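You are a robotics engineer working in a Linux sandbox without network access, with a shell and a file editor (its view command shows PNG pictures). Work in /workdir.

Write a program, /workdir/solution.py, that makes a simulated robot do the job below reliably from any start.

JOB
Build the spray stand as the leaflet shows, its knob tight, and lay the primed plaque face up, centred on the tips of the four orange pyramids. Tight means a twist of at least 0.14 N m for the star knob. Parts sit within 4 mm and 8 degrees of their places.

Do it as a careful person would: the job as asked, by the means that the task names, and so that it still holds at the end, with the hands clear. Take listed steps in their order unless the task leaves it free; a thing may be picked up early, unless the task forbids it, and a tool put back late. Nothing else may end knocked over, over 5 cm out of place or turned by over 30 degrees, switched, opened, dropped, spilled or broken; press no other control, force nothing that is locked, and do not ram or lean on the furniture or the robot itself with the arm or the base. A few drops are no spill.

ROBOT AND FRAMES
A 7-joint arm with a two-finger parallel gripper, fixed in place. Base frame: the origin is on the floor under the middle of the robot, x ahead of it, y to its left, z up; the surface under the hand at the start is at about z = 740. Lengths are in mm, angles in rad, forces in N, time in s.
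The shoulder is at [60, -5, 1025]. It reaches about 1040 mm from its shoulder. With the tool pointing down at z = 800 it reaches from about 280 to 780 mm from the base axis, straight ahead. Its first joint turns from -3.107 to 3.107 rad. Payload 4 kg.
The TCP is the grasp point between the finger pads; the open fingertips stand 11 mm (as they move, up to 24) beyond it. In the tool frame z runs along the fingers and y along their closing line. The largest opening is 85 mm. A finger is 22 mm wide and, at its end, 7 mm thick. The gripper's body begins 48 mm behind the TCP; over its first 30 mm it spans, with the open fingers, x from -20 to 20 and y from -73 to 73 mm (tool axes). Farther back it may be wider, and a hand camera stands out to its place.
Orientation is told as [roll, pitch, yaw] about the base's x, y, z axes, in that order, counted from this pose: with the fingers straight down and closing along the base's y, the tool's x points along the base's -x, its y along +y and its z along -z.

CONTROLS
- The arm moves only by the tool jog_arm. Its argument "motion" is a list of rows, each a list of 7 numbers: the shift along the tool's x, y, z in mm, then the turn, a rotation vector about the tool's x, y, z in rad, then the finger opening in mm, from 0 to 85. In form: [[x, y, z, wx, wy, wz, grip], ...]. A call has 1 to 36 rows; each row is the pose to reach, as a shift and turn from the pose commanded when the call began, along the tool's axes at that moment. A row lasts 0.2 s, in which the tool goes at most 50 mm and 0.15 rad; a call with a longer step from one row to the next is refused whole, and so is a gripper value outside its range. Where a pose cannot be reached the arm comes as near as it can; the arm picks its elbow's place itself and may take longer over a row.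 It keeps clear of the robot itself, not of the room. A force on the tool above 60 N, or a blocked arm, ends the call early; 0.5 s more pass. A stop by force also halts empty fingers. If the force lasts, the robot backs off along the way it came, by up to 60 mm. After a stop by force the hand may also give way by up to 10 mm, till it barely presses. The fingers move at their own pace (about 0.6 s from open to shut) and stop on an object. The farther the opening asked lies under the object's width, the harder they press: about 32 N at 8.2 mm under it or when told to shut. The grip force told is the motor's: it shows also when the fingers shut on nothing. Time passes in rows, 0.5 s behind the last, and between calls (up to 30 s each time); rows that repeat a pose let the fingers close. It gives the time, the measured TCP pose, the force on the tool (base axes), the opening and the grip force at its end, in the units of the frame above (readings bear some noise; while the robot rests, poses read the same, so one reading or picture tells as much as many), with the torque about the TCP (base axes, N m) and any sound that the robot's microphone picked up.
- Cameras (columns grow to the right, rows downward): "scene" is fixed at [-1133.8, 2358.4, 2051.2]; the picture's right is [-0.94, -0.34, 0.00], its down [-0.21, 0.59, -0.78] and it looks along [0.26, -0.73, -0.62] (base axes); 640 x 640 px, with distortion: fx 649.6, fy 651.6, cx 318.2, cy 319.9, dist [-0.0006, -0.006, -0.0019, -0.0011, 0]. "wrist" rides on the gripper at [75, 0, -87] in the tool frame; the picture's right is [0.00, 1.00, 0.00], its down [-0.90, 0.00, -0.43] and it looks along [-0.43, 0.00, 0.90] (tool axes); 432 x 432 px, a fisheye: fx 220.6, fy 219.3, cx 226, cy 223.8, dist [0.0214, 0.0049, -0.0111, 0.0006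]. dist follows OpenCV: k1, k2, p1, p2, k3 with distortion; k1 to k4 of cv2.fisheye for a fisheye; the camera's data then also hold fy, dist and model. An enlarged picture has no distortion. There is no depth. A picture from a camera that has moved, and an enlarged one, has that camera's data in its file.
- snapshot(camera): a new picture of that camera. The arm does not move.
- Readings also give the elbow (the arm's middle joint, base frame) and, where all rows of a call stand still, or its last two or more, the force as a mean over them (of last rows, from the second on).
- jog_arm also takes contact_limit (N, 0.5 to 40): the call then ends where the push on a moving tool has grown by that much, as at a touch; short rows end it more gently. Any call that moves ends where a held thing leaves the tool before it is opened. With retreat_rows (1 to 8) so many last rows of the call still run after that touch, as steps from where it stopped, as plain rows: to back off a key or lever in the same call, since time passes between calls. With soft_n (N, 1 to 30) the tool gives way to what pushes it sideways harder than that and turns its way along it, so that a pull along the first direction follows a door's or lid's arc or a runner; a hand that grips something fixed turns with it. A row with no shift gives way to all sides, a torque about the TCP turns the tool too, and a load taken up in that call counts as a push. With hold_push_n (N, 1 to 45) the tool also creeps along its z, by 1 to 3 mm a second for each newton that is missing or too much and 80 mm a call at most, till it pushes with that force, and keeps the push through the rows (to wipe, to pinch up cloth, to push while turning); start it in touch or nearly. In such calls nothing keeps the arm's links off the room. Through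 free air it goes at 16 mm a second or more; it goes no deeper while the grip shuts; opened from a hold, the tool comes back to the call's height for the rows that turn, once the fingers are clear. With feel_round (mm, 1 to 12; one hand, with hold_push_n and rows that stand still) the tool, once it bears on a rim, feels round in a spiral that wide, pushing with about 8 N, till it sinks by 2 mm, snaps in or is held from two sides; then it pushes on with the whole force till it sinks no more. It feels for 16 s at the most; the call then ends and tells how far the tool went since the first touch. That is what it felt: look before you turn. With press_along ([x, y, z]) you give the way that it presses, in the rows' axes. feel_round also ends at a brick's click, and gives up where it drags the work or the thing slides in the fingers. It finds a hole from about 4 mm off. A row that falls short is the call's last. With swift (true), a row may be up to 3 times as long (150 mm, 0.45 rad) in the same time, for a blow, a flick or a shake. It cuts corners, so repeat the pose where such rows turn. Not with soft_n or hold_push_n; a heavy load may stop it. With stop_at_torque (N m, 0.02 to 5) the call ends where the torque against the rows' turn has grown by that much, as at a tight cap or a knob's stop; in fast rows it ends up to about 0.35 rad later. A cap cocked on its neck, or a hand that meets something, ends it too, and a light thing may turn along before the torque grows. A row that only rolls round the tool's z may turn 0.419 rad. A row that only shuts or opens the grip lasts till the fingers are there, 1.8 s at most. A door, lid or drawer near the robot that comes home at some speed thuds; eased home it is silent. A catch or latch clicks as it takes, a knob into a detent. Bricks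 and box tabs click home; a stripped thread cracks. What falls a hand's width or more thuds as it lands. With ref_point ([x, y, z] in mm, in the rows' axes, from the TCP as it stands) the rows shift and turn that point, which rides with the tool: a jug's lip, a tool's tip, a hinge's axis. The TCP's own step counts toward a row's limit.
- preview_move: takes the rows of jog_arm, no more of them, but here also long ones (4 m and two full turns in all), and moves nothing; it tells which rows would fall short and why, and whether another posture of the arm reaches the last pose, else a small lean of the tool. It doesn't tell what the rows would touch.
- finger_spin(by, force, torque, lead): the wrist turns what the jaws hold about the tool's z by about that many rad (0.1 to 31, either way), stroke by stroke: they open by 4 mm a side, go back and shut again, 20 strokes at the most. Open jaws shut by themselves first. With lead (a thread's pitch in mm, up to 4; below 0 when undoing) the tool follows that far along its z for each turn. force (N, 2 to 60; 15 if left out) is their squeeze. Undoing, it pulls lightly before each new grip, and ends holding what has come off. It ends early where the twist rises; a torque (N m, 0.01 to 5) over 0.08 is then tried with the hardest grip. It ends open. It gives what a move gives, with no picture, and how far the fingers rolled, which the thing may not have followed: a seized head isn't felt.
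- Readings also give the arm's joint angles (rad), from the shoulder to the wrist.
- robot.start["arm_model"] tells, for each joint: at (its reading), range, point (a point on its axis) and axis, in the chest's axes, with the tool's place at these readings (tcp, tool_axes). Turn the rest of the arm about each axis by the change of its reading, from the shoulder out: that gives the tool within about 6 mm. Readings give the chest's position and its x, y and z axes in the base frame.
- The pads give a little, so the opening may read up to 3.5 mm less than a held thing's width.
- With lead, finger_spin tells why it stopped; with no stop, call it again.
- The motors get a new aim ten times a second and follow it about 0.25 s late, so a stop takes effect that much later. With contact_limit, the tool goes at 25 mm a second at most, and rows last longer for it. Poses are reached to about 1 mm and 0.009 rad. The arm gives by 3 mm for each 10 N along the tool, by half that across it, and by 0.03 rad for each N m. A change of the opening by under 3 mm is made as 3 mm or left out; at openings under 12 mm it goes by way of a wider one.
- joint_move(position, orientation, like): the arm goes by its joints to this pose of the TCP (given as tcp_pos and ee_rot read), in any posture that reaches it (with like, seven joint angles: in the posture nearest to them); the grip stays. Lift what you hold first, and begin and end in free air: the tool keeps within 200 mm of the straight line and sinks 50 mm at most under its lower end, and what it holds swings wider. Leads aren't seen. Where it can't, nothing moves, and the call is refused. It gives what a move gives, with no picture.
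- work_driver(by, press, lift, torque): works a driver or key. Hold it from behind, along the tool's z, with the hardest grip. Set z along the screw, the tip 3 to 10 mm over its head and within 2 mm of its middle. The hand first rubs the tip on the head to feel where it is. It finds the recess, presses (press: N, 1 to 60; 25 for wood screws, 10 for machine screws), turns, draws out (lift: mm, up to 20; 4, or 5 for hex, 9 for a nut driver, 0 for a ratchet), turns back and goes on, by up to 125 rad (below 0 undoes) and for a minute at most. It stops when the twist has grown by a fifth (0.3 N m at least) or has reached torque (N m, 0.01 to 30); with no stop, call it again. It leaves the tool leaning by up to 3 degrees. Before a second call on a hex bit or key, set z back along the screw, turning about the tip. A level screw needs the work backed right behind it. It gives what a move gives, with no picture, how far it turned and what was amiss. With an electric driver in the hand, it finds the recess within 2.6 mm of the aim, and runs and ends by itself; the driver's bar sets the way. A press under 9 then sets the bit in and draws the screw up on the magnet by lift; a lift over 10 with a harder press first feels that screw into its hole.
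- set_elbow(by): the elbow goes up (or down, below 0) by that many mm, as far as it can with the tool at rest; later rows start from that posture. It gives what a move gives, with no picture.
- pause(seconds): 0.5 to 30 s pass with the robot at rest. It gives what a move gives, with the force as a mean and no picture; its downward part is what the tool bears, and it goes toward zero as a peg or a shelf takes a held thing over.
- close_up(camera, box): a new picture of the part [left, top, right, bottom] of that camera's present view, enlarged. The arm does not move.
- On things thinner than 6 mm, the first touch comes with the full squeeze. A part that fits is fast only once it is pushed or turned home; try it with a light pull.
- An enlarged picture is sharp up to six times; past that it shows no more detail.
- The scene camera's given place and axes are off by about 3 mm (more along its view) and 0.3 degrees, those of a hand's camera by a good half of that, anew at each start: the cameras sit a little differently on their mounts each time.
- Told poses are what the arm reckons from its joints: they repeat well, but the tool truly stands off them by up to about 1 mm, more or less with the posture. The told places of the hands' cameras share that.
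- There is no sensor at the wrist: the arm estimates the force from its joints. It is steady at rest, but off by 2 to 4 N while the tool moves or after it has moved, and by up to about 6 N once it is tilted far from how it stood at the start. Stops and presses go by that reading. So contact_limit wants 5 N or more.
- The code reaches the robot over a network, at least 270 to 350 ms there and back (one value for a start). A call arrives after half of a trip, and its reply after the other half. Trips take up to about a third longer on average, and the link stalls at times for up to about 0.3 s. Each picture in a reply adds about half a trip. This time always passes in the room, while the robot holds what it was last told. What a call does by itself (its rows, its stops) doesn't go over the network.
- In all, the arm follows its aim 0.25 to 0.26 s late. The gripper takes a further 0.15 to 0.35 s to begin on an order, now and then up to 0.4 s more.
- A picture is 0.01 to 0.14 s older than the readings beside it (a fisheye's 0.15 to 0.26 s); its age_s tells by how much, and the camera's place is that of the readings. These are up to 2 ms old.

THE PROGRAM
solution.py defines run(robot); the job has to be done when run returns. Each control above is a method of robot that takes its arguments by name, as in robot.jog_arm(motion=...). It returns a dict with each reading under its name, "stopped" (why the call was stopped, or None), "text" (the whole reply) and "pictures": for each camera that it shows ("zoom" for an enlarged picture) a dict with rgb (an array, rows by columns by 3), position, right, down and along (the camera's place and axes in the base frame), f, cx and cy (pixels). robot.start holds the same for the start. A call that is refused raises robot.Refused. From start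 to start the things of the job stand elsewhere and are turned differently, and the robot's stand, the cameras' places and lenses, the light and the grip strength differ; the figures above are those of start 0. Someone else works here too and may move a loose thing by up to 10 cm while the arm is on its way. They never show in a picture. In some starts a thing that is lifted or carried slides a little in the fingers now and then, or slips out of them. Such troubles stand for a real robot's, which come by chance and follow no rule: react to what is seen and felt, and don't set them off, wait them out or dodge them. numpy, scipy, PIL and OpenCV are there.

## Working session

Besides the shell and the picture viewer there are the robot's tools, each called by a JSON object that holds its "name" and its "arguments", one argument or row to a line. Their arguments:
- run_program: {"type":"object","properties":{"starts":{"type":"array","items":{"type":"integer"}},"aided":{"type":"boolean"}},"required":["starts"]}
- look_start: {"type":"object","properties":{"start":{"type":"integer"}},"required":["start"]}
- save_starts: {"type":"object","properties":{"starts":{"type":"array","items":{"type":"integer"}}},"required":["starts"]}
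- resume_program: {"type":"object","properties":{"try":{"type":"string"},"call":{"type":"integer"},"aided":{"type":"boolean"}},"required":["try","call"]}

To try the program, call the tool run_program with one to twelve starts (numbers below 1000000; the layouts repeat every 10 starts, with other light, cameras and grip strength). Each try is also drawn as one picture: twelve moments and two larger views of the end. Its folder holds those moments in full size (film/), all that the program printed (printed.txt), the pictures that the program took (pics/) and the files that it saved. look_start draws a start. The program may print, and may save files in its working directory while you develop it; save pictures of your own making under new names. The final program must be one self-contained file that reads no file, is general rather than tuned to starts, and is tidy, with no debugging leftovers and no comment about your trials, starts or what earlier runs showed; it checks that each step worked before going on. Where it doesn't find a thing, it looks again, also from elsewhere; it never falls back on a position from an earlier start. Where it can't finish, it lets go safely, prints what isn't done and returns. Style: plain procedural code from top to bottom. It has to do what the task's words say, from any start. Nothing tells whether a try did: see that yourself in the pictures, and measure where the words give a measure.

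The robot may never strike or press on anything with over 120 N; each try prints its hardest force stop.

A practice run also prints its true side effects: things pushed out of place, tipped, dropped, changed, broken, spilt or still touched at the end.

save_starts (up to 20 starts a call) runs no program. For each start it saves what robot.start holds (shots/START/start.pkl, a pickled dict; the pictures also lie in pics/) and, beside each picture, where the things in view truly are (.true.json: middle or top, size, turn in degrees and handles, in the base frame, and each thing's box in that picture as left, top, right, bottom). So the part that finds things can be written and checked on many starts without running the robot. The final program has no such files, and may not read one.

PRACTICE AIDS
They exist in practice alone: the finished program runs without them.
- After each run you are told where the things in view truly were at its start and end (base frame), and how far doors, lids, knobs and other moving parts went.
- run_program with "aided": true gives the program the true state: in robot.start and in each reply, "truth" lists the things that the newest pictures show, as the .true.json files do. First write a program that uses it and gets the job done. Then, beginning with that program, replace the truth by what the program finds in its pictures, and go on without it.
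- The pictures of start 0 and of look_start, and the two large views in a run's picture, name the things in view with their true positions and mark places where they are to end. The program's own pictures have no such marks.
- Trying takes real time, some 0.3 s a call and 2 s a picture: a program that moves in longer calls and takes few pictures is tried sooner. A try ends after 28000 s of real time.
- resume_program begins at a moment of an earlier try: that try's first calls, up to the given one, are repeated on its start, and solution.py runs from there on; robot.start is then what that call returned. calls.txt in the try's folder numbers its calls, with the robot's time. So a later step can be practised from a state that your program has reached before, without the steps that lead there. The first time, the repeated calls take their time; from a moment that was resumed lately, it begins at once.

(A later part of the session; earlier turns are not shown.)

```bash
cd /workdir && cat src/e_survey.py src/g_job.py
```

```text
# ---------------------------------------------------------------- spotting by colour

MAP_CELL = 4.0
MAP = np.moveaxis(np.mgrid[-250:251, -250:251], 0, -1) * MAP_CELL
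BAR = np.vstack([circle(41, 24, DISH_REACH)[np.r_[14:24, 0:11]], circle(41, 24, -DISH_REACH)[2:23]])
# For each kind: its outline from above, the height of that over the table, and the turns to try.
OUTLINES = {"board": (rectangle(*BOARD[:2]), 15, range(0, 180, 2)), "foot": (rectangle(130, 130), 25, range(0, 90, 5)),
            "blue arm": (BAR, 35, range(0, 180, 5)), "white arm": (BAR, 35, range(0, 180, 5)),
            "plaque": (rectangle(146, 178), 54, range(0, 180, 5)), "column": (circle(21), 45, [0]),
            "knob": (circle(17), 22, [0]), "pyramid": (circle(17), 38, [0])}
# How high over the table a kind's origin is when it stands on the board.
ORIGINS = {"board": 15, "foot": 15, "blue arm": 15, "white arm": 15, "plaque": 35, "column": 33, "knob": 8, "pyramid": 13}
GREY = {"foot", "plaque", "white arm", "knob"}


def ramp(value, low, high):
    return np.clip((value - low) / (high - low), 0, 1)


def colour_maps(view):
    """How well each pixel suits each kind, by its colour against the wood round it."""
    if "colours" not in view:
        size = view["rgb"].shape[0]
        hand = np.zeros((size, size), np.uint8)
        for shape, T in view["hand"]:
            points = apply(T, shape["skin"])
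            for u, v in project(view, points[length(points - view["pose"][:3, 3]) > 45]).astype(int):
                cv2.circle(hand, (u, v), 9, 1, -1)
        free = (hand == 0) & (length(np.moveaxis(np.mgrid[:size, :size], 0, -1) - size / 2) < 0.52 * size)
        tone = np.log(blur(view["rgb"], 0.8) + 4) @ [[1 / 3, 1, 1], [1 / 3, 0, -2], [1 / 3, -1, 1]]
        lit = free & (tone[..., 0] > 4.0)
        wood = lit & (np.abs(tone[..., 1] - np.percentile(tone[lit, 1], 75) + 0.02) < 0.19)
        near, far = (blur(np.dstack([tone, wood]) * wood[..., None], sigma) for sigma in (12, 45))
        ground = near + 0.05 * far + 1e-9
        light, warm, red = np.moveaxis(tone - ground[..., :3] / ground[..., 3:], -1, 0)
        grey = ramp(-warm, 0.12, 0.24) * ramp(warm, -0.7, -0.55)
        view["colours"] = {
            "free": free, "wood": wood, "board": wood * np.clip(2 * warm - 3 * light, -0.5, 0.5),
            "foot": grey * ramp(-light, -0.35, -0.1), "plaque": grey * ramp(light, -0.45, -0.2),
            "white arm": grey * ramp(light, -0.35, -0.1), "blue arm": ramp(-warm, 0.5, 0.75),
            "knob": np.maximum(grey * ramp(-light, -0.2, 0.05), ramp(-light, 0.45, 0.8)),
            "pyramid": ramp(warm + 2 * red, 0.3, 0.7),
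            "column": ramp(warm - 1.5 * red, 0.05, 0.2) * ramp(-red, -0.05, 0.02)}
    return view["colours"]


def from_above(views, kind, height):
    """One colour map of all views, laid out on the level at that height over the table."""
    total, weight = np.zeros((2, *MAP.shape[:2]), np.float32)
    for view in views:
        eye, maps = view["pose"][:3, 3], colour_maps(view)
        pixels = project(view, np.dstack([MAP, np.full(total.shape, NOW["table"] + height)])).astype(np.float32)
        value, free = (cv2.remap(maps[k].astype(np.float32), pixels, None, cv2.INTER_LINEAR) for k in (kind, "free"))
        trust = free / (1 + (length(MAP - eye[:2]) / (eye[2] - NOW["table"])) ** 2) ** 5
        total, weight = total + trust * value, weight + trust
    return total / (weight + 2e-4)


def spot(kind, views, count, raised_by=0.0):
    """The likeliest poses of a kind, with their scores: its colour inside its outline, none round it."""
    outline, height, yaws = OUTLINES[kind]
    suits, size = from_above(views, kind, height + raised_by), int(length(outline).max() / MAP_CELL) + 8
    scores, band = [], cv2.getStructuringElement(cv2.MORPH_ELLIPSE, (9, 9))
    for yaw in yaws:
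        corners = (outline @ turn(0, 0, yaw * DEG)[:2, :2].T / MAP_CELL + size)[:, ::-1]
        inside = cv2.fillPoly(np.zeros((2 * size + 1,) * 2, np.float32), [np.rint(corners).astype(np.int32)], 1)
        ring = cv2.dilate(inside, band) - inside
        inside -= cv2.erode(inside, band) * (size > 20)
        scores.append(cv2.filter2D(suits, -1, inside / inside.sum() - ring / ring.sum()))
    best, found = np.max(scores, 0) * (length(MAP - SHOULDER[:2]) < 900), []
    if kind != "board":
        x, y = np.moveaxis(apply(inverse(NOW["board"]), np.dstack([MAP, best]))[..., :2], -1, 0)
        best *= (np.abs(x) < 650) & (y > -340) & (y < 190 + np.maximum(0, np.abs(x) - 260))
        alike = [t for t in others() if t["known"] and (t["kind"] == kind or {kind, t["kind"]} <= GREY)]
        best *= (widened(height_map(alike), 6) <= widened(height_map([]), 6))[cells_of(MAP)]
    for _ in range(count):
        i, j = np.unravel_index(best.argmax(), best.shape)
        yaw = yaws[np.argmax([score[i, j] for score in scores])] * DEG
        found.append((best[i, j], shift(*MAP[i, j], NOW["table"] + ORIGINS[kind] + raised_by) @ turn(0, 0, yaw)))
        best[length(MAP - MAP[i, j]) < 40] = 0
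    return found


# ---------------------------------------------------------------- finding

def calibrate_camera():
    """Work out where the camera truly sits on the hand, from its picture of the open fingers."""
    for _ in range(3):
        view = dict(close_look(apply(tool_pose(), np.array([[0, -45, 0], [0, 45, 0]])), 12), hand=[])
        steps = np.arange(-9, 9.1, 1.5)
        poses = [view["tool"] @ shift(*s) for s in lattice(steps[1:-1], steps[2:-2], steps)]
        T, share, _ = best_fit(open_hand_outline(), poses, np.zeros((1, 3)), [view], [], 3,
                               loose=np.array([9, 9, 9, 1e-4, 1e-4, 1e-4]), reaches=(1.5, 1, 1, 0.7, 0.5))
        if share > 0.6:
            NOW["mount"][:3, 3] -= (inverse(view["tool"]) @ T)[:3, 3]
            return
        travel(from_polar(*to_polar(NOW["aim"]) + [0.15, 0, 0, 0, 0, 0.5]))
    print("The camera's place on the hand could not be checked.")


def look_down_on(point, variant=0):
    """A wide picture from high over a point; a variant looks from elsewhere."""
    side = (0, 1, -1)[variant % 3]
    radius = np.clip(length((point - SHOULDER)[:2]) - 130 - 50 * abs(side), 380, 540)
    travel(from_polar(azimuth(point) + 0.15 * side, radius, NOW["table"] + 330 - 50 * abs(side), 0, -0.2, -0.8 * side))
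    return wide_look()


def survey(variant=0):
    places = apply(NOW["board"], np.array([[-300, 0, 0], [0, 0, 0], [330, 0, 0]]))
    nearest_first = 1 if length(places[0] - NOW["aim"][:3, 3]) < length(places[2] - NOW["aim"][:3, 3]) else -1
    return [look_down_on(place, variant) for place in places[::nearest_first]]


def find_board():
    """Look round from the start pose till the board shows. Returns pictures that cover it."""
    ahead, views = azimuth(NOW["aim"][:3, 3]), []
    for sweep in (0, 0.55, -0.55, -1.1, 1.1):
        views.append(look_down_on(from_polar(ahead + sweep, 600, 0, 0, 0, 0)[:3, 3]))
        score, NOW["board"] = spot("board", views, 1)[0]
        if score > 0.2:
            views += survey()
            T = spot("board", views, 1)[0][1]
            T, share, _ = fit(SHAPES["board"], T, views, loose=NO_TILT, reaches=(10, 8, 5, 3, 2, 1.5))
            if share > 0.35:
                NOW["board"] = T if T[:2, 1] @ T[:2, 3] > 0 else T @ turn(0, 0, PI)
                NOW["table"] = T[2, 3] - BOARD[2]
                NOW["fixtures"] = [{"kind": "board", "pose": NOW["board"]},
                                   {"kind": "leaflet", "pose": NOW["board"] @ shift(0, 190, -BOARD[2])}]
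                NOW["bare"] = from_above(views, "wood", 0) > 0.5
                return views
    raise Trouble("the board was not found")


def measure(thing, variant=0):
    """Look closely where a thing is thought to be; the foot counts with all that is on it. True if it is there."""
    group = NOW["stand"] if thing is NOW["stand"][0] else [thing]
    shape = joined_shape(group) if len(group) > 1 else SHAPES[thing["kind"]]
    around = [t for t in others(*group) if t["known"]]
    views = two_looks(apply(thing["pose"], shape["skin"][::7]), 16, around, variant)
    sure = SURE[thing["kind"]]
    T, share = locate(shape, thing["pose"], views, around, sure)
    thing["known"] = share > sure - 0.12
    if thing["known"]:
        change = T @ inverse(thing["pose"])
        for member in group:
            member["pose"] = change @ member["pose"]
    return thing["known"]


def find(thing, views=None):
    """Find a thing: where it was, else by its colour in the views, else in new views from elsewhere."""
    thing["known"] = False
    if views is None and measure(thing):
        return
    for variant in range(4):
        views = views if views and not variant else survey(variant)
        for score, guess in spot(thing["kind"], views, 3):
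            if score > 0.15:
                thing["pose"] = guess
                if measure(thing, variant):
                    return
    raise Trouble(f"the {thing['kind']} was not found")


def find_parts():
    views = find_board()
    for kind in ("foot", "plaque", "blue arm", "white arm", "column", "knob", *["pyramid"] * 4):
        NOW["things"].append({"kind": kind, "pose": spot(kind, views, 1)[0][1], "known": True})
    NOW["stand"] = NOW["things"][:1]
    for thing in sorted(NOW["things"], key=lambda t: azimuth(t["pose"][:3, 3])):
        if not measure(thing):
            find(thing, views)
    foot = NOW["stand"][0]
    foot["pose"] = min((foot["pose"] @ twin for twin in SHAPES["foot"]["twins"]), key=lambda T: apart(T, NOW["board"])[1])


# ---------------------------------------------------------------- the job

# Where the parts belong, in the foot's frame.
PLACES = {"column": shift(0, 0, PLATE + COLUMN / 2) @ turn(0, 0, PI / 4),
          "blue arm": shift(0, 0, PLATE + COLUMN) @ turn(0, 0, PI / 4),
          "white arm": shift(0, 0, PLATE + COLUMN) @ turn(0, 0, 3 * PI / 4),
          "knob": shift(0, 0, PLATE + COLUMN + BOSS)}


def all_of(kind):
    return [t for t in NOW["things"] if t["kind"] == kind]


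def place_of(kind):
    return NOW["stand"][0]["pose"] @ PLACES[kind]


def stand_to_be():
    return [{"kind": kind, "pose": place_of(kind)} for kind in PLACES]


def sits_at(thing, goal, distance, angle):
    return (np.array(mismatch(SHAPES[thing["kind"]], thing["pose"], goal)) < (distance, angle * DEG)).all()


def aimed_anew(goal, radius):
    """The goal, put right by a look at the stand from where the hand is now."""
    foot = NOW["stand"][0]
    T, share = seen_near(joined_shape(NOW["stand"]), foot["pose"], goal[:3, 3], radius, others(*NOW["stand"]))
    moved = (apply(T @ inverse(foot["pose"]), goal[:3, 3]) - goal[:3, 3])
    if share < 0.3 or length(moved) > 3:
        foot["known"] = False
        raise Trouble("the stand is not where it was")
    return shift(*moved) @ goal


def clear_room():
    """Move what lies where the hand could no longer get at it once the arms are on."""
    for thing in all_of("knob") + all_of("pyramid"):
        over = widened(height_map(stand_to_be()), 8)[cells_of(apply(thing["pose"], SHAPES[thing["kind"]]["skin"]))]
        mounted = {t["kind"]: t for t in stand_to_be()}
        tips = [{"kind": "pyramid", "pose": dish} for dish in dishes(mounted["blue arm"], mounted["white arm"])]
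        later = others(thing, *all_of("blue arm"), *all_of("white arm")) + stand_to_be() + tips
        if over.max() > NOW["table"] + 60 or plan(thing, free_places(thing), later)["cost"] > HARDEST / 2:
            park(thing)


def slip_over_post(kind):
    thing, foot = all_of(kind)[0], NOW["stand"][0]
    if not sits_at(thing, place_of(kind), 2.5, 6):
        goal = fetch(thing, [place_of(kind)])
        bottom = goal[2, 3] + SHAPES[kind]["corners"][:, 2].min() + (kind == "white arm") * ARM / 2
        to_post = foot["pose"][2, 3] + POST_TOP - bottom
        for _ in range(3):
            hover(goal, to_post + STUD_TOP - POST_TOP + 16)
            T = aimed_anew(goal, 130) @ inverse(NOW["hold"])
            if approach(T, UP, (to_post + 18, to_post + 5, -0.5), 10) < 2:
                break
        else:
            raise Trouble(f"the {kind} doesn't go over the post")
        let_go()
        thing["pose"] = goal
        find(thing)
        if not sits_at(thing, place_of(kind), 2.5, 6):
            raise Trouble(f"the {kind} is not seated")
    NOW["stand"].append(thing)


def screw_on_knob():
    knob, seat = all_of("knob")[0], place_of("knob")
    goal = fetch(knob, [seat @ turn(0, 0, a * DEG) for a in (0, 20, 40)], upright_grip=True)
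    to_stud = STUD_TOP - PLATE - COLUMN - BOSS
    hover(goal, to_stud + 16)
    goal = aimed_anew(goal, 45)
    approach(goal @ inverse(NOW["hold"]), UP, (to_stud + 8, to_stud, to_stud - 5.5), 6)
    NOW["held"], knob["pose"] = None, goal
    for _ in range(6):
        NOW["reply"] = NOW["robot"].finger_spin(by=25, force=15, torque=0.25, lead=PITCH)
        NOW["aim"], NOW["gap"] = tool_pose(), NOW["reply"]["finger_gap"]
        tight = "torque asked for" in str(NOW["reply"]["stopped"])
        if tight:
            break
    slide(raised(NOW["aim"], STANDOFF), 15)
    find(knob)
    if not tight or apart(knob["pose"], seat)[0] > 2.5:
        raise Trouble("the knob is not tight")
    NOW["stand"].append(knob)
    for thing in NOW["stand"][2:4]:
        find(thing)


def dishes(*arms):
    yaw = yaw_of(NOW["stand"][0]["pose"])
    return [shift(*apply(arm["pose"], np.array([side * DISH_REACH, 0, DISH_FLOOR]))) @ turn(0, 0, yaw)
            for arm in arms for side in (1, -1)]


def set_pyramids():
    for _ in range(8):
        places = dishes(*NOW["stand"][2:4])
        empty = [dish for dish in places if not any(sits_at(t, dish, 2.8, 5) for t in all_of("pyramid"))]
        loose = [t for t in all_of("pyramid") if not any(sits_at(t, dish, 2.8, 5) for dish in places)]
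        if not empty:
            return
        dish = max(empty, key=lambda T: length((T[:3, 3] - SHOULDER)[:2]))
        astray = [t for t in loose if apart(t["pose"], dish)[0] < 55]
        thing = min(astray or loose, key=lambda t: plan(t, [dish], others(t))["cost"])
        goal = fetch(thing, [dish])
        hover(goal, 30)
        set_down(aimed_anew(goal, 50))
        find(thing)
    raise Trouble("the pyramids don't stand in their dishes")


def lay_plaque():
    plaque = all_of("plaque")[0]
    for _ in range(3):
        tips = np.mean([apply(t["pose"], PYRAMID * UP) for t in all_of("pyramid")], 0)
        goal = shift(*tips) @ turn(0, 0, yaw_of(NOW["stand"][0]["pose"]))
        if sits_at(plaque, goal, 2.5, 3):
            return
        goal = fetch(plaque, [goal])
        hover(goal, 30)
        set_down(goal)
        find(plaque)
    raise Trouble("the plaque doesn't lie centred on the pyramids")


def recover():
    """Put down what the hand holds, get clear, and find again what may have moved."""
    if NOW["held"]:
        thing = NOW["held"]
        way = dict(hold=NOW["hold"], width=NOW["reply"]["finger_gap"])
        goals = [goal @ twin for goal in free_places(thing) for twin in SHAPES[thing["kind"]]["twins"]]
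        _, goal, NOW["release"] = easiest(goals, way, [(0, widened(height_map(others()), 4))])
        travel(raised(goal @ inverse(NOW["hold"]), 30))
        approach(goal @ inverse(NOW["hold"]), UP, (0,), 6)
        let_go()
    elif NOW["aim"][2, 3] < NOW["table"] + 200:
        set_gap(max(NOW["gap"], min(85, NOW["reply"]["finger_gap"] + 10)))
        slide(NOW["aim"] @ shift(0, 0, -25), 15, contact_limit=10)
    for thing in NOW["things"]:
        if not thing["known"]:
            find(thing)


def persist(step, *arguments):
    """Do a step; when something goes wrong, put things right and try again."""
    for attempt in range(6):
        try:
            if attempt:
                recover()
            return step(*arguments)
        except Trouble as trouble:
            print(f"Setback: {trouble}.")
    raise Trouble("it failed again and again")


def run(robot):
    NOW.update(robot=robot, reply=robot.start, gap=85, held=None, things=[], fixtures=[], table=740.0,
               lens=robot.start["pictures"]["wrist"])
    NOW["aim"] = tool_pose()
    NOW["mount"] = inverse(tool_pose()) @ camera_pose(NOW["lens"])
    swing_to(from_polar(azimuth(NOW["aim"][:3, 3]), 480, NOW["table"] + 320, 0, 0, 0))
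    calibrate_camera()
    find_parts()
    persist(slip_over_post, "column")
    persist(clear_room)
    persist(slip_over_post, "blue arm")
    persist(slip_over_post, "white arm")
    persist(screw_on_knob)
    persist(set_pyramids)
    persist(lay_plaque)
    look_down_on(NOW["board"][:3, 3])
    print("Done.")
```

```bash
cd /workdir && cat src/f_grasp.py; cat dev/trace.py; cat dev/x_common.py dev/x_leg.py
```

```text
# ---------------------------------------------------------------- planning grips

STANDOFF, HARDEST = 45.0, 9.0
# What points up when a small part lies on its side.
SIDES = {"column": (1, 0, 0), "knob": (0, 1, 0), "pyramid": (0.94, 0, -0.34)}


def grip(cost, tip, yaw, width, lean=0, roll=0):
    """Two ways, the camera on either side, to hold a part with the fingertips round its point `tip`."""
    frame = shift(*tip) @ turn(0, 0, yaw * DEG) @ DOWN @ turn(roll * DEG, 0, 0) @ turn(0, lean * DEG, 0)
    return [{"cost": cost, "width": width, "lean": lean,
             "hold": inverse(frame @ turn(0, 0, flip) @ shift(0, 0, -fingertip(width)))} for flip in (0, PI)]


def corner_drop(lean):
    return 11 * abs(np.sin(lean * DEG))


GRIPS = {
    "column": [g for lean in (0, 15, 30, 40, 45, 50) for depth in (17, 23)
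               for g in grip(lean / 25 + (depth == 17) * lean / 60, (0, 0, COLUMN / 2 - depth), 0, 34, lean)]
    + grip(2, (-8, 0, 0), 0, 34, 90),
    "blue arm": [g for lean in (0, 15) for g in grip(lean / 10, (0, 0, 2.5 + corner_drop(lean)), 0, 34, lean)],
    "white arm": [g for lean in (0, 12) for g in grip(lean / 6, (0, 0, 22 + corner_drop(lean)), 0, 34, lean)],
    "knob": [g for lean in (0, 15, 30) for yaw, width in ((0, 33), (15, 34.5), (30, 36), (45, 34.5))
             for g in grip(lean / 15 + 0.3 * (yaw > 0), (0, 0, 4.5 + corner_drop(lean) / 2), yaw, width, lean)],
    "pyramid": [g for lean in (0, -15, 15) for cost, roll, tip in ((0, -32.5, (0.9, 0, 18.9)), (2, -20, (2, 0, 16.2)))
                for g in grip(cost + abs(lean) / 8, tip, 90, 30, lean, roll)],
    "plaque": [g for lean in (0, -15, 15, -30, 30) for x, y, yaw in ((0, 72.8, 0), (-56.3, 27, 90), (56.3, 27, 90))
               for g in grip(abs(lean) / 25 + yaw / 180, (x, y, 2.5 + corner_drop(lean)), yaw, 33, lean)]}


def crowding(maps, T, width, opening):
    """0 if the hand has ample room at T and on its way there, more if it has little; infinite if none."""
    shut, wide = hand_shape(width)["skin"], hand_shape(opening)["skin"]
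    points = np.vstack([shut, wide, wide - [0, 0, STANDOFF / 2], wide - [0, 0, STANDOFF]])
    return next((cost for cost, heights in maps if headroom(heights, T, points) > 1.2), np.inf)


def easiest(poses, way, maps):
    """Of several poses of a part, the one that is easiest for this grip: (cost, pose, opening)."""
    options, best = [], (np.inf, None, None)
    for pose in poses:
        T = pose @ inverse(way["hold"])
        if T[2, 2] < -0.5:
            options.append((strain(T) + strain(raised(T @ shift(0, 0, -STANDOFF), 30)) + 1 + T[2, 2], pose, T))
    for cost, pose, T in sorted(options, key=lambda o: o[0]):
        for extra, opening in ((0, way["width"] + 15), (1, way["width"] + 8)):
            if cost + extra < best[0]:
                total = cost + extra + crowding(maps, T, way["width"], opening)
                best = min(best, (total, pose, opening), key=lambda o: o[0])
    return best


def plan(thing, goals, obstacles, upright_grip=False):
    """The best way to take a thing and to set it down at one of the goals; its cost is infinite if there is none."""
    heights, twins = height_map(obstacles), SHAPES[thing["kind"]]["twins"]
    maps = [(cost, widened(heights, margin)) for cost, margin in ((0, 12), (0.4, 8), (1.2, 4), (3, 2))]
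    best = {"cost": np.inf}
    for way in sorted(GRIPS[thing["kind"]], key=lambda g: g["cost"]):
        if way["cost"] < best["cost"] and not (upright_grip and way["lean"]):
            taking, start, opening = easiest([thing["pose"] @ twin for twin in twins], way, maps)
            if way["cost"] + taking < best["cost"]:
                leaving, goal, release = easiest([goal @ twin for goal in goals for twin in twins], way, maps)
                if way["cost"] + taking + leaving < best["cost"]:
                    best = dict(way, cost=way["cost"] + taking + leaving, start=start, opening=opening,
                                goal=goal, release=release)
    return best


def free_places(thing, up=UP):
    """Poses with this side up on the board or the table, well clear of the other things and of the stand to be.

    A thing on its side is laid across the line of sight, where the hand can lean either way to stand it up.
    """
    shape, ground = SHAPES[thing["kind"]], height_map([])
    taken = (height_map(others(thing) + stand_to_be()) > ground) | (widened(ground, 10) > -widened(-ground, 10))
    room = CELL * cv2.distanceTransform(np.uint8(~taken & (ground < NOW["table"] + 20)), cv2.DIST_L2, 3)
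    bare, options = cv2.erode(np.uint8(NOW["bare"]), np.ones((21, 21))), []
    rest = with_up(shape, np.array(up), 0, np.zeros(3))
    rest = raised(rest, -apply(rest, shape["corners"])[:, 2].min())
    for x, y in lattice(np.arange(-480, 481, 20), np.arange(-280, 101, 20)):
        place = apply(NOW["board"], np.array([x, y, 0]))
        place[2] = ground[cells_of(place)]
        cell = tuple(np.clip(np.rint((place[:2] - MAP[0, 0]) / MAP_CELL).astype(int), 0, len(MAP) - 1))
        if room[cells_of(place)] < 15 or not (place[2] > NOW["table"] + 5 or bare[cell]):
            continue
        if up[2] == 1:
            yaws = yaw_of(NOW["board"]) + np.arange(0, 360 / min(len(shape["twins"]), 4), 45) * DEG
        else:
            yaws = azimuth(place) - np.arctan2(rest[1, 2], rest[0, 2]) + np.array([1, -1]) * PI / 2
        for yaw in yaws:
            T = shift(*place) @ turn(0, 0, yaw) @ rest
            clear = room[cells_of(apply(T, shape["corners"]))].min()
            cost = length(place - thing["pose"][:3, 3]) / 200 + abs(length((place - SHOULDER)[:2]) - 540) / 100
            if clear > 6:
                options.append((cost + 60 / min(clear, 45), T))
    return [T for _, T in sorted(options, key=lambda o: o[0])[:12]]


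# ---------------------------------------------------------------- taking and setting down

def approach(T, back, stages, limit=8):
    """Near T in stages from the side `back`, making up for the arm's lag. Returns how far off a touch stopped it."""
    for left in stages:
        for _ in range(3):
            before, lag = tool_pose(), NOW["aim"][:3, 3] - tool_pose()[:3, 3]
            stopped = slide(shift(*lag + left * back) @ T, 10, contact_limit=limit)
            if not stopped or apart(before, tool_pose())[0] < 1.5:
                break
        if stopped:
            break
    return (tool_pose()[:3, 3] - T[:3, 3]) @ back


def seen_near(shape, T, place, radius, things):
    """Fit a shape that stands at about T to pictures of its edges round a place, taken from here."""
    edges = apply(T, shape["edges"][:, :3])
    views = looks_at(edges[length((edges - place)[:, :2]) < radius], 10)
    if not views:
        return T, 0.0
    return fit(shape, T, views, things, np.array([3, 3, 0.02, 2e-4, 2e-4, 0.1]), reaches=(3, 2, 1.5, 1, 0.7))[:2]


def check_hold():
    """Measure how the held thing sits in the fingers."""
    kind, tool = NOW["held"]["kind"], tool_pose()
    shape, guess = SHAPES[kind], tool @ NOW["hold"]
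    edges = apply(NOW["hold"], shape["edges"][:, :3])
    near = edges[length(edges[:, :2] - [20, 0]) < 62]
    views = [dict(view, hand=view["hand"][:1]) for view in looks_at(apply(tool, near), 10)]
    loose = np.array([2, 0.6, 2, 0.03, 0.1, 0.3 if kind == "knob" else 0.03])
    best = fit(shape, guess, views, (), loose, tool)
    if best[1] < SURE[kind]:
        pivot, steps = tool @ shift(0, 0, 15), np.arange(-15, 15.1, 1.5)
        poses = [pivot @ turn(0, a * DEG, 0) @ inverse(pivot) @ guess for a in range(-45, 46, 3)]
        shifts = lattice(steps, [0], steps) @ tool[:3, :3].T
        best = max(best, best_fit(shape, poses, shifts, views, (), 8, loose=loose * [2, 1, 2, 1, 1, 1], axes=tool),
                   key=lambda f: f[2])
    if best[1] < SURE[kind] - 0.25:
        raise Trouble(f"the {kind} doesn't sit in the fingers as it should")
    NOW["hold"] = inverse(tool) @ best[0]


def take(thing, way):
    kind = thing["kind"]
    T = way["start"] @ inverse(way["hold"])
    standoff = T @ shift(0, 0, -STANDOFF)
    travel(raised(standoff, 25), way["opening"])
    thing["known"] = False
    if slide(standoff, contact_limit=8):
        raise Trouble(f"something is in the way over the {kind}")
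    pose, share = seen_near(SHAPES[kind], way["start"], T[:3, 3], 75, others(thing))
    if share < SURE[kind] - 0.2 or apart(pose @ inverse(way["hold"]), T)[0] > 4:
        raise Trouble(f"the {kind} is not where it was")
    T = pose @ inverse(way["hold"])
    if approach(T, -T[:3, 2], (30, 12, 0)) > 2.5:
        raise Trouble(f"the fingers met something at the {kind}")
    set_gap(0)
    if abs(NOW["reply"]["finger_gap"] - way["width"]) > 3.5:
        raise Trouble(f"the fingers missed the {kind}")
    NOW.update(held=thing, hold=way["hold"], width=way["width"], release=way["release"])
    slide(raised(NOW["aim"], 20), 10)


def let_go():
    """Open the fingers and draw them back."""
    NOW["held"] = None
    set_gap(NOW["release"])
    slide(NOW["aim"] @ shift(0, 0, -STANDOFF), 15)


def hover(goal, height):
    """Carry the held thing to this height over its goal, and measure how it is held."""
    for _ in range(3):
        before = NOW["hold"]
        travel(raised(goal @ inverse(before), height))
        check_hold()
        if (np.array(apart(inverse(before), inverse(NOW["hold"]))) < (4, 0.08)).all():
            return


def set_down(goal):
    """Lower the held thing onto its goal, let go, and check that it has come to rest there."""
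    thing = NOW["held"]
    if approach(goal @ inverse(NOW["hold"]), UP, (16, 6, 0), 6) > 3:
        raise Trouble(f"the {thing['kind']} met something on its way down")
    let_go()
    thing["pose"] = goal


def park(thing, up=UP):
    """Move a thing to a free place, with this side up. False if there is no way to."""
    way = plan(thing, free_places(thing, up), others(thing))
    if way["cost"] == np.inf:
        return False
    take(thing, way)
    hover(way["goal"], 30)
    set_down(way["goal"])
    find(thing)
    return True


def make_way(thing):
    """Make a thing easier to take: stand it up in a free place, else turn it on its side, else move a neighbour."""
    if park(thing) or (thing["kind"] in SIDES and tilt_of(thing["pose"]) > 1 and park(thing, SIDES[thing["kind"]])):
        return
    for other in sorted(others(thing, *NOW["stand"]), key=lambda t: apart(t["pose"], thing["pose"])[0])[:3]:
        if park(other):
            return
    raise Trouble(f"there is no way to take the {thing['kind']}")


def fetch(thing, goals, upright_grip=False):
    """Take a thing so that it can be set down at one of the goals, which is returned."""
    for _ in range(4):
        way = plan(thing, goals, others(thing), upright_grip)
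        if way["cost"] < HARDEST:
            take(thing, way)
            return way["goal"]
        make_way(thing)
    raise Trouble(f"there is no way to bring the {thing['kind']} to its place")


# ---- dev tracing
import pickle, time, builtins, traceback
LOG=open('log.txt','w'); T00=time.process_time(); COUNT=[0]; KEEP=[]
np.set_printoptions(precision=2,suppress=True,linewidth=200)
def log(*a): builtins.print('%5.0f'%NOW['reply'].get('clock',0) if 'reply' in NOW else '',*a,file=LOG,flush=True)
def print(*a): log('PRINT',*a); builtins.print(*a)
def ps(T): return '[%.1f %.1f %.1f | yaw %.1f tilt %.1f]'%(*T[:3,3],yaw_of(T)/DEG,tilt_of(T)/DEG)
def kind_of(shape): return next((k for k,s in SHAPES.items() if s is shape),'stand')
def overlay(view,shape,T,things=()):
    im=(255*(view['rgb'][...,::-1]/255.)**0.7).astype(np.uint8).copy(); bl=view['hand']+bodies_of(things)
    _,px,_,_=seen_edges(view,shape,T,bl); _,off,clear,_=match_edges(view,shape,T,bl,1.0)
    hits=np.minimum(1,2*clear)*np.exp(-(off/(0.55+shape['radius']/300))**2)
    for (u,v),h in zip(px,hits): cv2.circle(im,(int(round(u*8)),int(round(v*8))),8,(0,255,0) if h>.5 else (0,0,255),-1,cv2.LINE_AA,3)
    return im
def dump(tag,shape,T,views,things,share,guess):
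    COUNT[0]+=1; name='v%03d_%s_%s'%(COUNT[0],tag,kind_of(shape).replace(' ','_'))
    if views: cv2.imwrite(name+'.jpg',np.hstack([overlay(v,shape,T,things) for v in views]))
    log(name,'share %.2f'%share,ps(T),'d',(apply(T,shape['middle'])-apply(guess,shape['middle'])),'rot',rotvec(T@inverse(guess))/DEG,'n',len(views))
    pickle.dump(dict(tag=tag,kind=kind_of(shape),T=T,guess=guess,things=[dict(t) for t in things],stand=[dict(t) for t in NOW.get('stand',[])],gap=NOW['reply']['finger_gap'],held=NOW['held'] and (NOW['held']['kind'],NOW['hold']),
        views=[{k:x for k,x in v.items() if k not in('hand','slopes','maps','colours')} for v in views]),open(name+'.pkl','wb'))
VIEWS=[None]
_locate=locate
def locate(shape,guess,views,things,sure):
    T,q=_locate(shape,guess,views,things,sure); dump('locate',shape,T,views,things,q,guess); return T,q
_fit=fit; FITS=[]
def fit(shape,T,views,*a,**k):
    r=_fit(shape,T,views,*a,**k); FITS.append((r,views)); del FITS[:-30]; return r
_seen_near=seen_near
def seen_near(shape,T,place,radius,things):
    FITS.clear(); U,q=_seen_near(shape,T,place,radius,things); dump('near',shape,U,FITS[-1][1] if FITS else [],things,q,T); return U,q
_check_hold=check_hold
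def check_hold():
    FITS.clear(); H=NOW['hold']; sh=SHAPES[NOW['held']['kind']]
    try: _check_hold()
    finally:
        r,views=max(FITS,key=lambda f:f[0][2]); dump('hold',sh,r[0],views,[],r[1],tool_pose()@H)
        N=inverse(tool_pose())@r[0]; log('   hold change (tool axes)',apply(N,sh['middle'])-apply(H,sh['middle']),rotvec(N@inverse(H))/DEG,'gap',NOW['reply']['finger_gap'])
_plan=plan
def plan(thing,*a,**k):
    t=time.process_time(); w=_plan(thing,*a,**k)
    log('plan',thing['kind'],ps(thing['pose']),'cost %.2f'%w['cost'],*([] if w['cost']==np.inf else ['lean',w['lean'],'w',w['width'],w['opening'],w['release'],'q',joints_for(w['start']@inverse(w['hold']))[3:],joints_for(w['goal']@inverse(w['hold']))[3:],'goal',ps(w['goal'])]),'%.1fs'%(time.process_time()-t)); return w
_jog=jog
def jog(poses,gap=None,**o):
    r=_jog(poses,gap,**o)
    if r or o or gap is not None: log('  jog',len(poses),gap,o,'err',(tool_pose()-poses[-1])[:3,3].round(1),'F',NOW['reply']['wrist_force'],'gap',NOW['reply']['finger_gap'],r and r[:70])
    return r
_spot=spot
def spot(kind,views,count,*a):
    r=_spot(kind,views,count,*a); log('spot',kind,[('%.2f'%s,ps(T)) for s,T in r]); return r
_find_board=find_board
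def find_board():
    r=_find_board(); log('board',ps(NOW['board']),'share',FITS[-1][0][1],'mount',NOW['mount'][:3,3]); return r
class Spy:
    def __init__(s,r): s.r=r; s.start=r.start; s.Refused=r.Refused; s.n=0
    def __getattr__(s,k):
        def f(**a):
            s.n+=1; r=getattr(s.r,k)(**a)
            if k=='finger_spin': log('call',s.n,'spin',a,r['tcp_pos'],r['finger_gap'],r['stopped'],[l for l in r['text'].split('\n') if 'roll' in l or 'sound' in l])
            elif 'sound' in r.get('text',''): log('call',s.n,[l for l in r['text'].split('\n') if 'sound' in l])
            return r
        return f
_persist=persist
def persist(step,*a):
    log('==== STEP',step.__name__,a,'after call',NOW['robot'].n); return _persist(step,*a)
_run=run
def run(robot):
    try: _run(Spy(robot))
    except Exception: print(traceback.format_exc()[-900:])
    log('cpu %.0f'%(time.process_time()-T00),'calls',NOW['robot'].n)
    for t in NOW['things']: log('END',t['kind'],ps(t['pose']))


def x_begin(robot):
    NOW.update(robot=robot, reply=robot.start, gap=85, held=None, things=[], fixtures=[], table=740.0,
               lens=robot.start["pictures"]["wrist"])
    NOW["aim"] = tool_pose()
    NOW["mount"] = inverse(tool_pose()) @ camera_pose(NOW["lens"])
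    swing_to(from_polar(azimuth(NOW["aim"][:3, 3]), 480, NOW["table"] + 320, 0, 0, 0))
    calibrate_camera()
    views = find_board()
    for kind in ("foot", "plaque", "blue arm", "white arm", "column", "knob", *["pyramid"] * 4):
        NOW["things"].append({"kind": kind, "pose": spot(kind, views, 1)[0][1], "known": True})
    NOW["stand"] = NOW["things"][:1]
    foot = NOW["stand"][0]
    foot["pose"] = min((foot["pose"] @ twin for twin in SHAPES["foot"]["twins"]), key=lambda T: apart(T, NOW["board"])[1])


def leg_grip(lam, pw, pb, width=14.5, cost=0):
    w, b = np.array([-np.cos(lam * DEG), np.sin(lam * DEG)]), np.array([np.sin(lam * DEG), np.cos(lam * DEG)])
    x, z = pw * w + pb * b
    return grip(cost, (x, -(0.11 * (x - 18.5) - 0.1 * (z - 11.5)), z), -6.3, width, -lam, -5.8)


def topple(thing):
    way = plan(thing, free_places(thing), others(thing))
    take(thing, way)
    place = way["goal"]
    for yaw in np.arange(12) * 30 * DEG:
        goal = shift(*place[:3, 3]) @ turn(0, 0, yaw) @ turn(0, 72 * DEG, 0)
        goal = raised(goal, place[2, 3] + 2 - apply(goal, SHAPES["pyramid"]["corners"])[:, 2].min())
        if strain(goal @ inverse(NOW["hold"])) < 0.5:
            break
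    travel(raised(goal @ inverse(NOW["hold"]), 20))
    approach(goal @ inverse(NOW["hold"]), UP, (0,), 6)
    let_go()
    thing["pose"] = goal
    find(thing)


def x_try(thing, name, ways, up):
    keep, GRIPS["pyramid"] = GRIPS["pyramid"], ways
    way = plan(thing, free_places(thing, up), others(thing))
    GRIPS["pyramid"] = keep
    out = "TRIAL %s:" % name
    if way["cost"] == np.inf:
        log(out, "no plan"); return
    try:
        take(thing, way)
        out += " gap %.1f" % NOW["reply"]["finger_gap"]
        H = NOW["hold"]; hover(way["goal"], 30); N = NOW["hold"]
        out += " d %s rot %s gap %.1f" % (apply(N, SHAPES["pyramid"]["middle"]) - apply(H, SHAPES["pyramid"]["middle"]), rotvec(N @ inverse(H)) / DEG, NOW["reply"]["finger_gap"])
        set_down(way["goal"])
    except Trouble as e:
        out += " TROUBLE %s gap %.1f" % (e, NOW["reply"]["finger_gap"])
        NOW["held"] = None; NOW["aim"] = tool_pose(); set_gap(35); slide(NOW["aim"] @ shift(0, 0, -45))
    find(thing)
    log(out, "-> tilt %.0f" % (tilt_of(thing["pose"]) / DEG))


def run(robot):
    x_begin(robot)
    GRIPS["pyramid"] = grip(0, (2.2, 0, 16.4), 90, 30, 0, -30)
    thing = min(all_of("pyramid"), key=lambda t: length(t["pose"][:2, 3] - [408, -301]))
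    find(thing)
    side, nearly = SIDES["pyramid"], (np.sin(22 * DEG), 0, np.cos(22 * DEG))
    trials = [("110 12 13.5", leg_grip(110, 12, 13.5), side), ("110 12 16", leg_grip(110, 12, 16), side), ("110 12 11", leg_grip(110, 12, 11), side),
              ("90 5 18.5", leg_grip(90, 5, 18.5), side), ("90 0.5 13", leg_grip(90, 0.5, 13), side), ("130 16 7", leg_grip(130, 16, 7), side),
              ("65 -8.4 15", leg_grip(65, -8.4, 15), side), ("65 -6.5 15", leg_grip(65, -6.5, 15), side), ("65 -10.3 15", leg_grip(65, -10.3, 15), side),
              ("65 -8.4 15 up", leg_grip(65, -8.4, 15), nearly), ("110 12 13.5", leg_grip(110, 12, 13.5), side), ("65 -8.4 15 up", leg_grip(65, -8.4, 15), nearly)]
    for name, ways, up in trials:
        if tilt_of(thing["pose"]) < 0.5:
            topple(thing)
        x_try(thing, name, ways, np.array(up))
```

View /workdir/start0/pics/000_wrist.png

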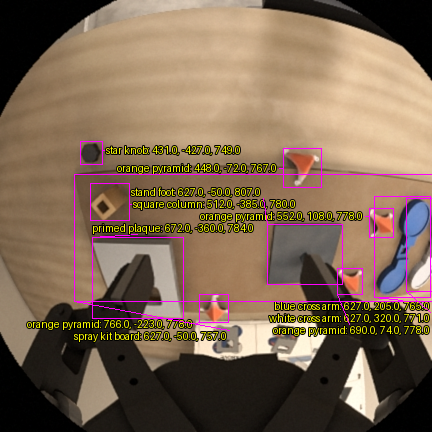

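```bash
cd /workdir && ls runs | tail -20; for s in 30 34 35 36 37; do echo "== $s"; grep -E "PRINT|STEP" runs/017_start$s/log.txt | cut -c1-150 | head -24; done; cat dev/t_plan.py; cat dev/build.sh
```

```text
014_start23
014_start24
014_start25
014_start26
014_start27
014_start28
014_start29
015_start1
016_start1
017_start30
017_start32
017_start33
017_start34
017_start35
017_start36
017_start37
017_start38
017_start39
018_start32
019_start32
== 30
  104 ==== STEP slip_over_post ('column',) after call 60
  149 ==== STEP clear_room () after call 82
  168 PRINT Setback: the pyramid slipped out of the fingers.
  215 ==== STEP slip_over_post ('blue arm',) after call 118
  361 PRINT Setback: there is no way to bring the blue arm to its place.
  495 PRINT Setback: there is no way to bring the blue arm to its place.
  626 PRINT Setback: there is no way to bring the blue arm to its place.
  741 PRINT Setback: the white arm slipped out of the fingers.
  863 PRINT Setback: the white arm slipped out of the fingers.
 1001 PRINT Setback: there is no way to bring the blue arm to its place.
 1001 PRINT Traceback (most recent call last):
    log('==== STEP',step.__name__,a,'after call',NOW['robot'].n); return _persist(step,*a)
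== 34
  107 ==== STEP slip_over_post ('column',) after call 65
  149 ==== STEP clear_room () after call 86
  185 ==== STEP slip_over_post ('blue arm',) after call 106
  227 ==== STEP slip_over_post ('white arm',) after call 134
  276 ==== STEP screw_on_knob () after call 167
  305 PRINT Setback: the knob slipped out of the fingers.
  418 PRINT Setback: the pyramid slipped out of the fingers.
  558 PRINT Setback: there is no way to bring the knob to its place.
  588 PRINT Setback: the pyramid met something on its way down.
  590 PRINT Setback: the pyramid slipped out of the fingers.
  729 PRINT Setback: there is no way to bring the knob to its place.
  729 PRINT Traceback (most recent call last):
    log('==== STEP',step.__name__,a,'after call',NOW['robot'].n); return _persist(step,*a)
== 35
  101 ==== STEP slip_over_post ('column',) after call 60
  128 PRINT Setback: the column slipped out of the fingers.
  239 ==== STEP clear_room () after call 130
  293 PRINT Setback: the pyramid slipped out of the fingers.
  338 ==== STEP slip_over_post ('blue arm',) after call 184
  376 ==== STEP slip_over_post ('white arm',) after call 210
  414 ==== STEP screw_on_knob () after call 234
  692 ==== STEP set_pyramids () after call 289
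  712 PRINT Setback: the pyramid slipped out of the fingers.
  780 PRINT Setback: the pyramid met something on its way down.
  783 PRINT Setback: the pyramid slipped out of the fingers.
  852 PRINT Setback: the fingers missed the pyramid.
 1046 PRINT Setback: there is no way to bring the pyramid to its place.
 1181 PRINT Setback: the pyramid slipped out of the fingers.
 1181 PRINT Traceback (most recent call last):
    log('==== STEP',step.__name__,a,'after call',NOW['robot'].n); return _persist(step,*a)
== 36
  110 ==== STEP slip_over_post ('column',) after call 62
  154 ==== STEP clear_room () after call 84
  191 ==== STEP slip_over_post ('blue arm',) after call 104
  341 PRINT Setback: there is no way to bring the blue arm to its place.
  475 PRINT Setback: there is no way to bring the blue arm to its place.
  495 PRINT Setback: the white arm slipped out of the fingers.
  637 PRINT Setback: there is no way to bring the blue arm to its place.
  730 PRINT Setback: the white arm met something on its way down.
  876 PRINT Setback: there is no way to bring the blue arm to its place.
  876 PRINT Traceback (most recent call last):
    log('==== STEP',step.__name__,a,'after call',NOW['robot'].n); return _persist(step,*a)
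== 37
  100 ==== STEP slip_over_post ('column',) after call 61
  197 ==== STEP clear_room () after call 113
  205 PRINT Setback: the pyramid is not where it was.
  290 PRINT Setback: the pyramid slipped out of the fingers.
  320 ==== STEP slip_over_post ('blue arm',) after call 177
  363 ==== STEP slip_over_post ('white arm',) after call 203
  412 ==== STEP screw_on_knob () after call 236
  606 PRINT Setback: the knob was not found.
  749 PRINT Setback: the knob was not found.
  890 PRINT Setback: the knob was not found.
 1039 PRINT Setback: the knob was not found.
 1282 PRINT Setback: there is no way to bring the knob to its place.
 1391 PRINT Setback: the fingers missed the pyramid.
 1391 PRINT Traceback (most recent call last):
    log('==== STEP',step.__name__,a,'after call',NOW['robot'].n); return _persist(step,*a)
exec(open('/workdir/dev/lib.py').read())
D=calibrated()
def setup(d):
    b=[t for t in d['truth'] if t['kind']=='board'][0]; B=shift(*b['centre'][:2],755)@turn(0,0,b['yaw']*DEG)
    NOW.update(table=740.,board=B,held=None,fixtures=[{"kind": "board", "pose": B},{"kind": "leaflet", "pose": B @ shift(0, 190, -15)}],things=[])
    for c in d['close']:
        T=true_pose(c['truth'],c['kind'])
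        if c['truth']['tilt']: T=locate(SHAPES[c['kind']],c['guess'],c['views'],[],0.7)[0]
        NOW['things'].append(dict(kind=c['kind'],pose=T,known=True))
    NOW['stand']=all_of('foot'); NOW['bare']=from_above(d['survey'],'wood',0)>0.5
def show(tag,w): return '%s %.1f'%(tag,w['cost'])+('' if w['cost']==np.inf else ' l%d'%w['lean'])
if __name__=='__main__':
  for d in D[2:]:
    setup(d); out=[]; t0=time.time()
    def do(t,goals,**k):
        w=plan(t,goals,others(t),**k); out.append(show(t['kind'][:3],w))
        if w['cost']>=9:
            w=plan(t,free_places(t),others(t)); out.append(show('PARK',w))
            if w['cost']==np.inf and t['kind'] in SIDES: w=plan(t,free_places(t,SIDES[t['kind']]),others(t)); out.append(show('SIDE',w))
            if w['cost']<np.inf:
                t['pose']=w['goal']; w=plan(t,goals,others(t),**k); out.append(show('again',w))
        t['pose']=w.get('goal',goals[0])
    def park(t):
        w=plan(t,free_places(t),others(t)); out.append(show('park',w)+str(apply(inverse(NOW['board']),w['goal'][:3,3]).round().astype(int).tolist()).replace(' ','')); t['pose']=w['goal']
    for k in ('column','blue arm','white arm','knob'):
        t=all_of(k)[0]; do(t,[place_of(k)@turn(0,0,a*DEG) for a in ((0,20,40) if k=='knob' else (0,))],upright_grip=k=='knob'); NOW['stand'].append(t)
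        if k=='column': clear_room()
    loose=all_of('pyramid')
    for dish in sorted(dishes(*NOW['stand'][2:4]),key=lambda T:-length((T[:3,3]-SHOULDER)[:2])):
        t=min(loose,key=lambda t: plan(t,[dish],others(t))['cost']); loose=[x for x in loose if x is not t]; do(t,[dish])
    do(all_of('plaque')[0],[NOW['stand'][0]['pose']@shift(0,0,122)])
    print(d['name'][-2:],' | '.join(out),'%.0fs'%(time.time()-t0))
#!/bin/bash
# usage: dev/build.sh [extra dev files]
cd /workdir; cat src/*.py "$@" > solution.py; python3 -c "import ast;ast.parse(open('solution.py').read())"; wc -l solution.py
```

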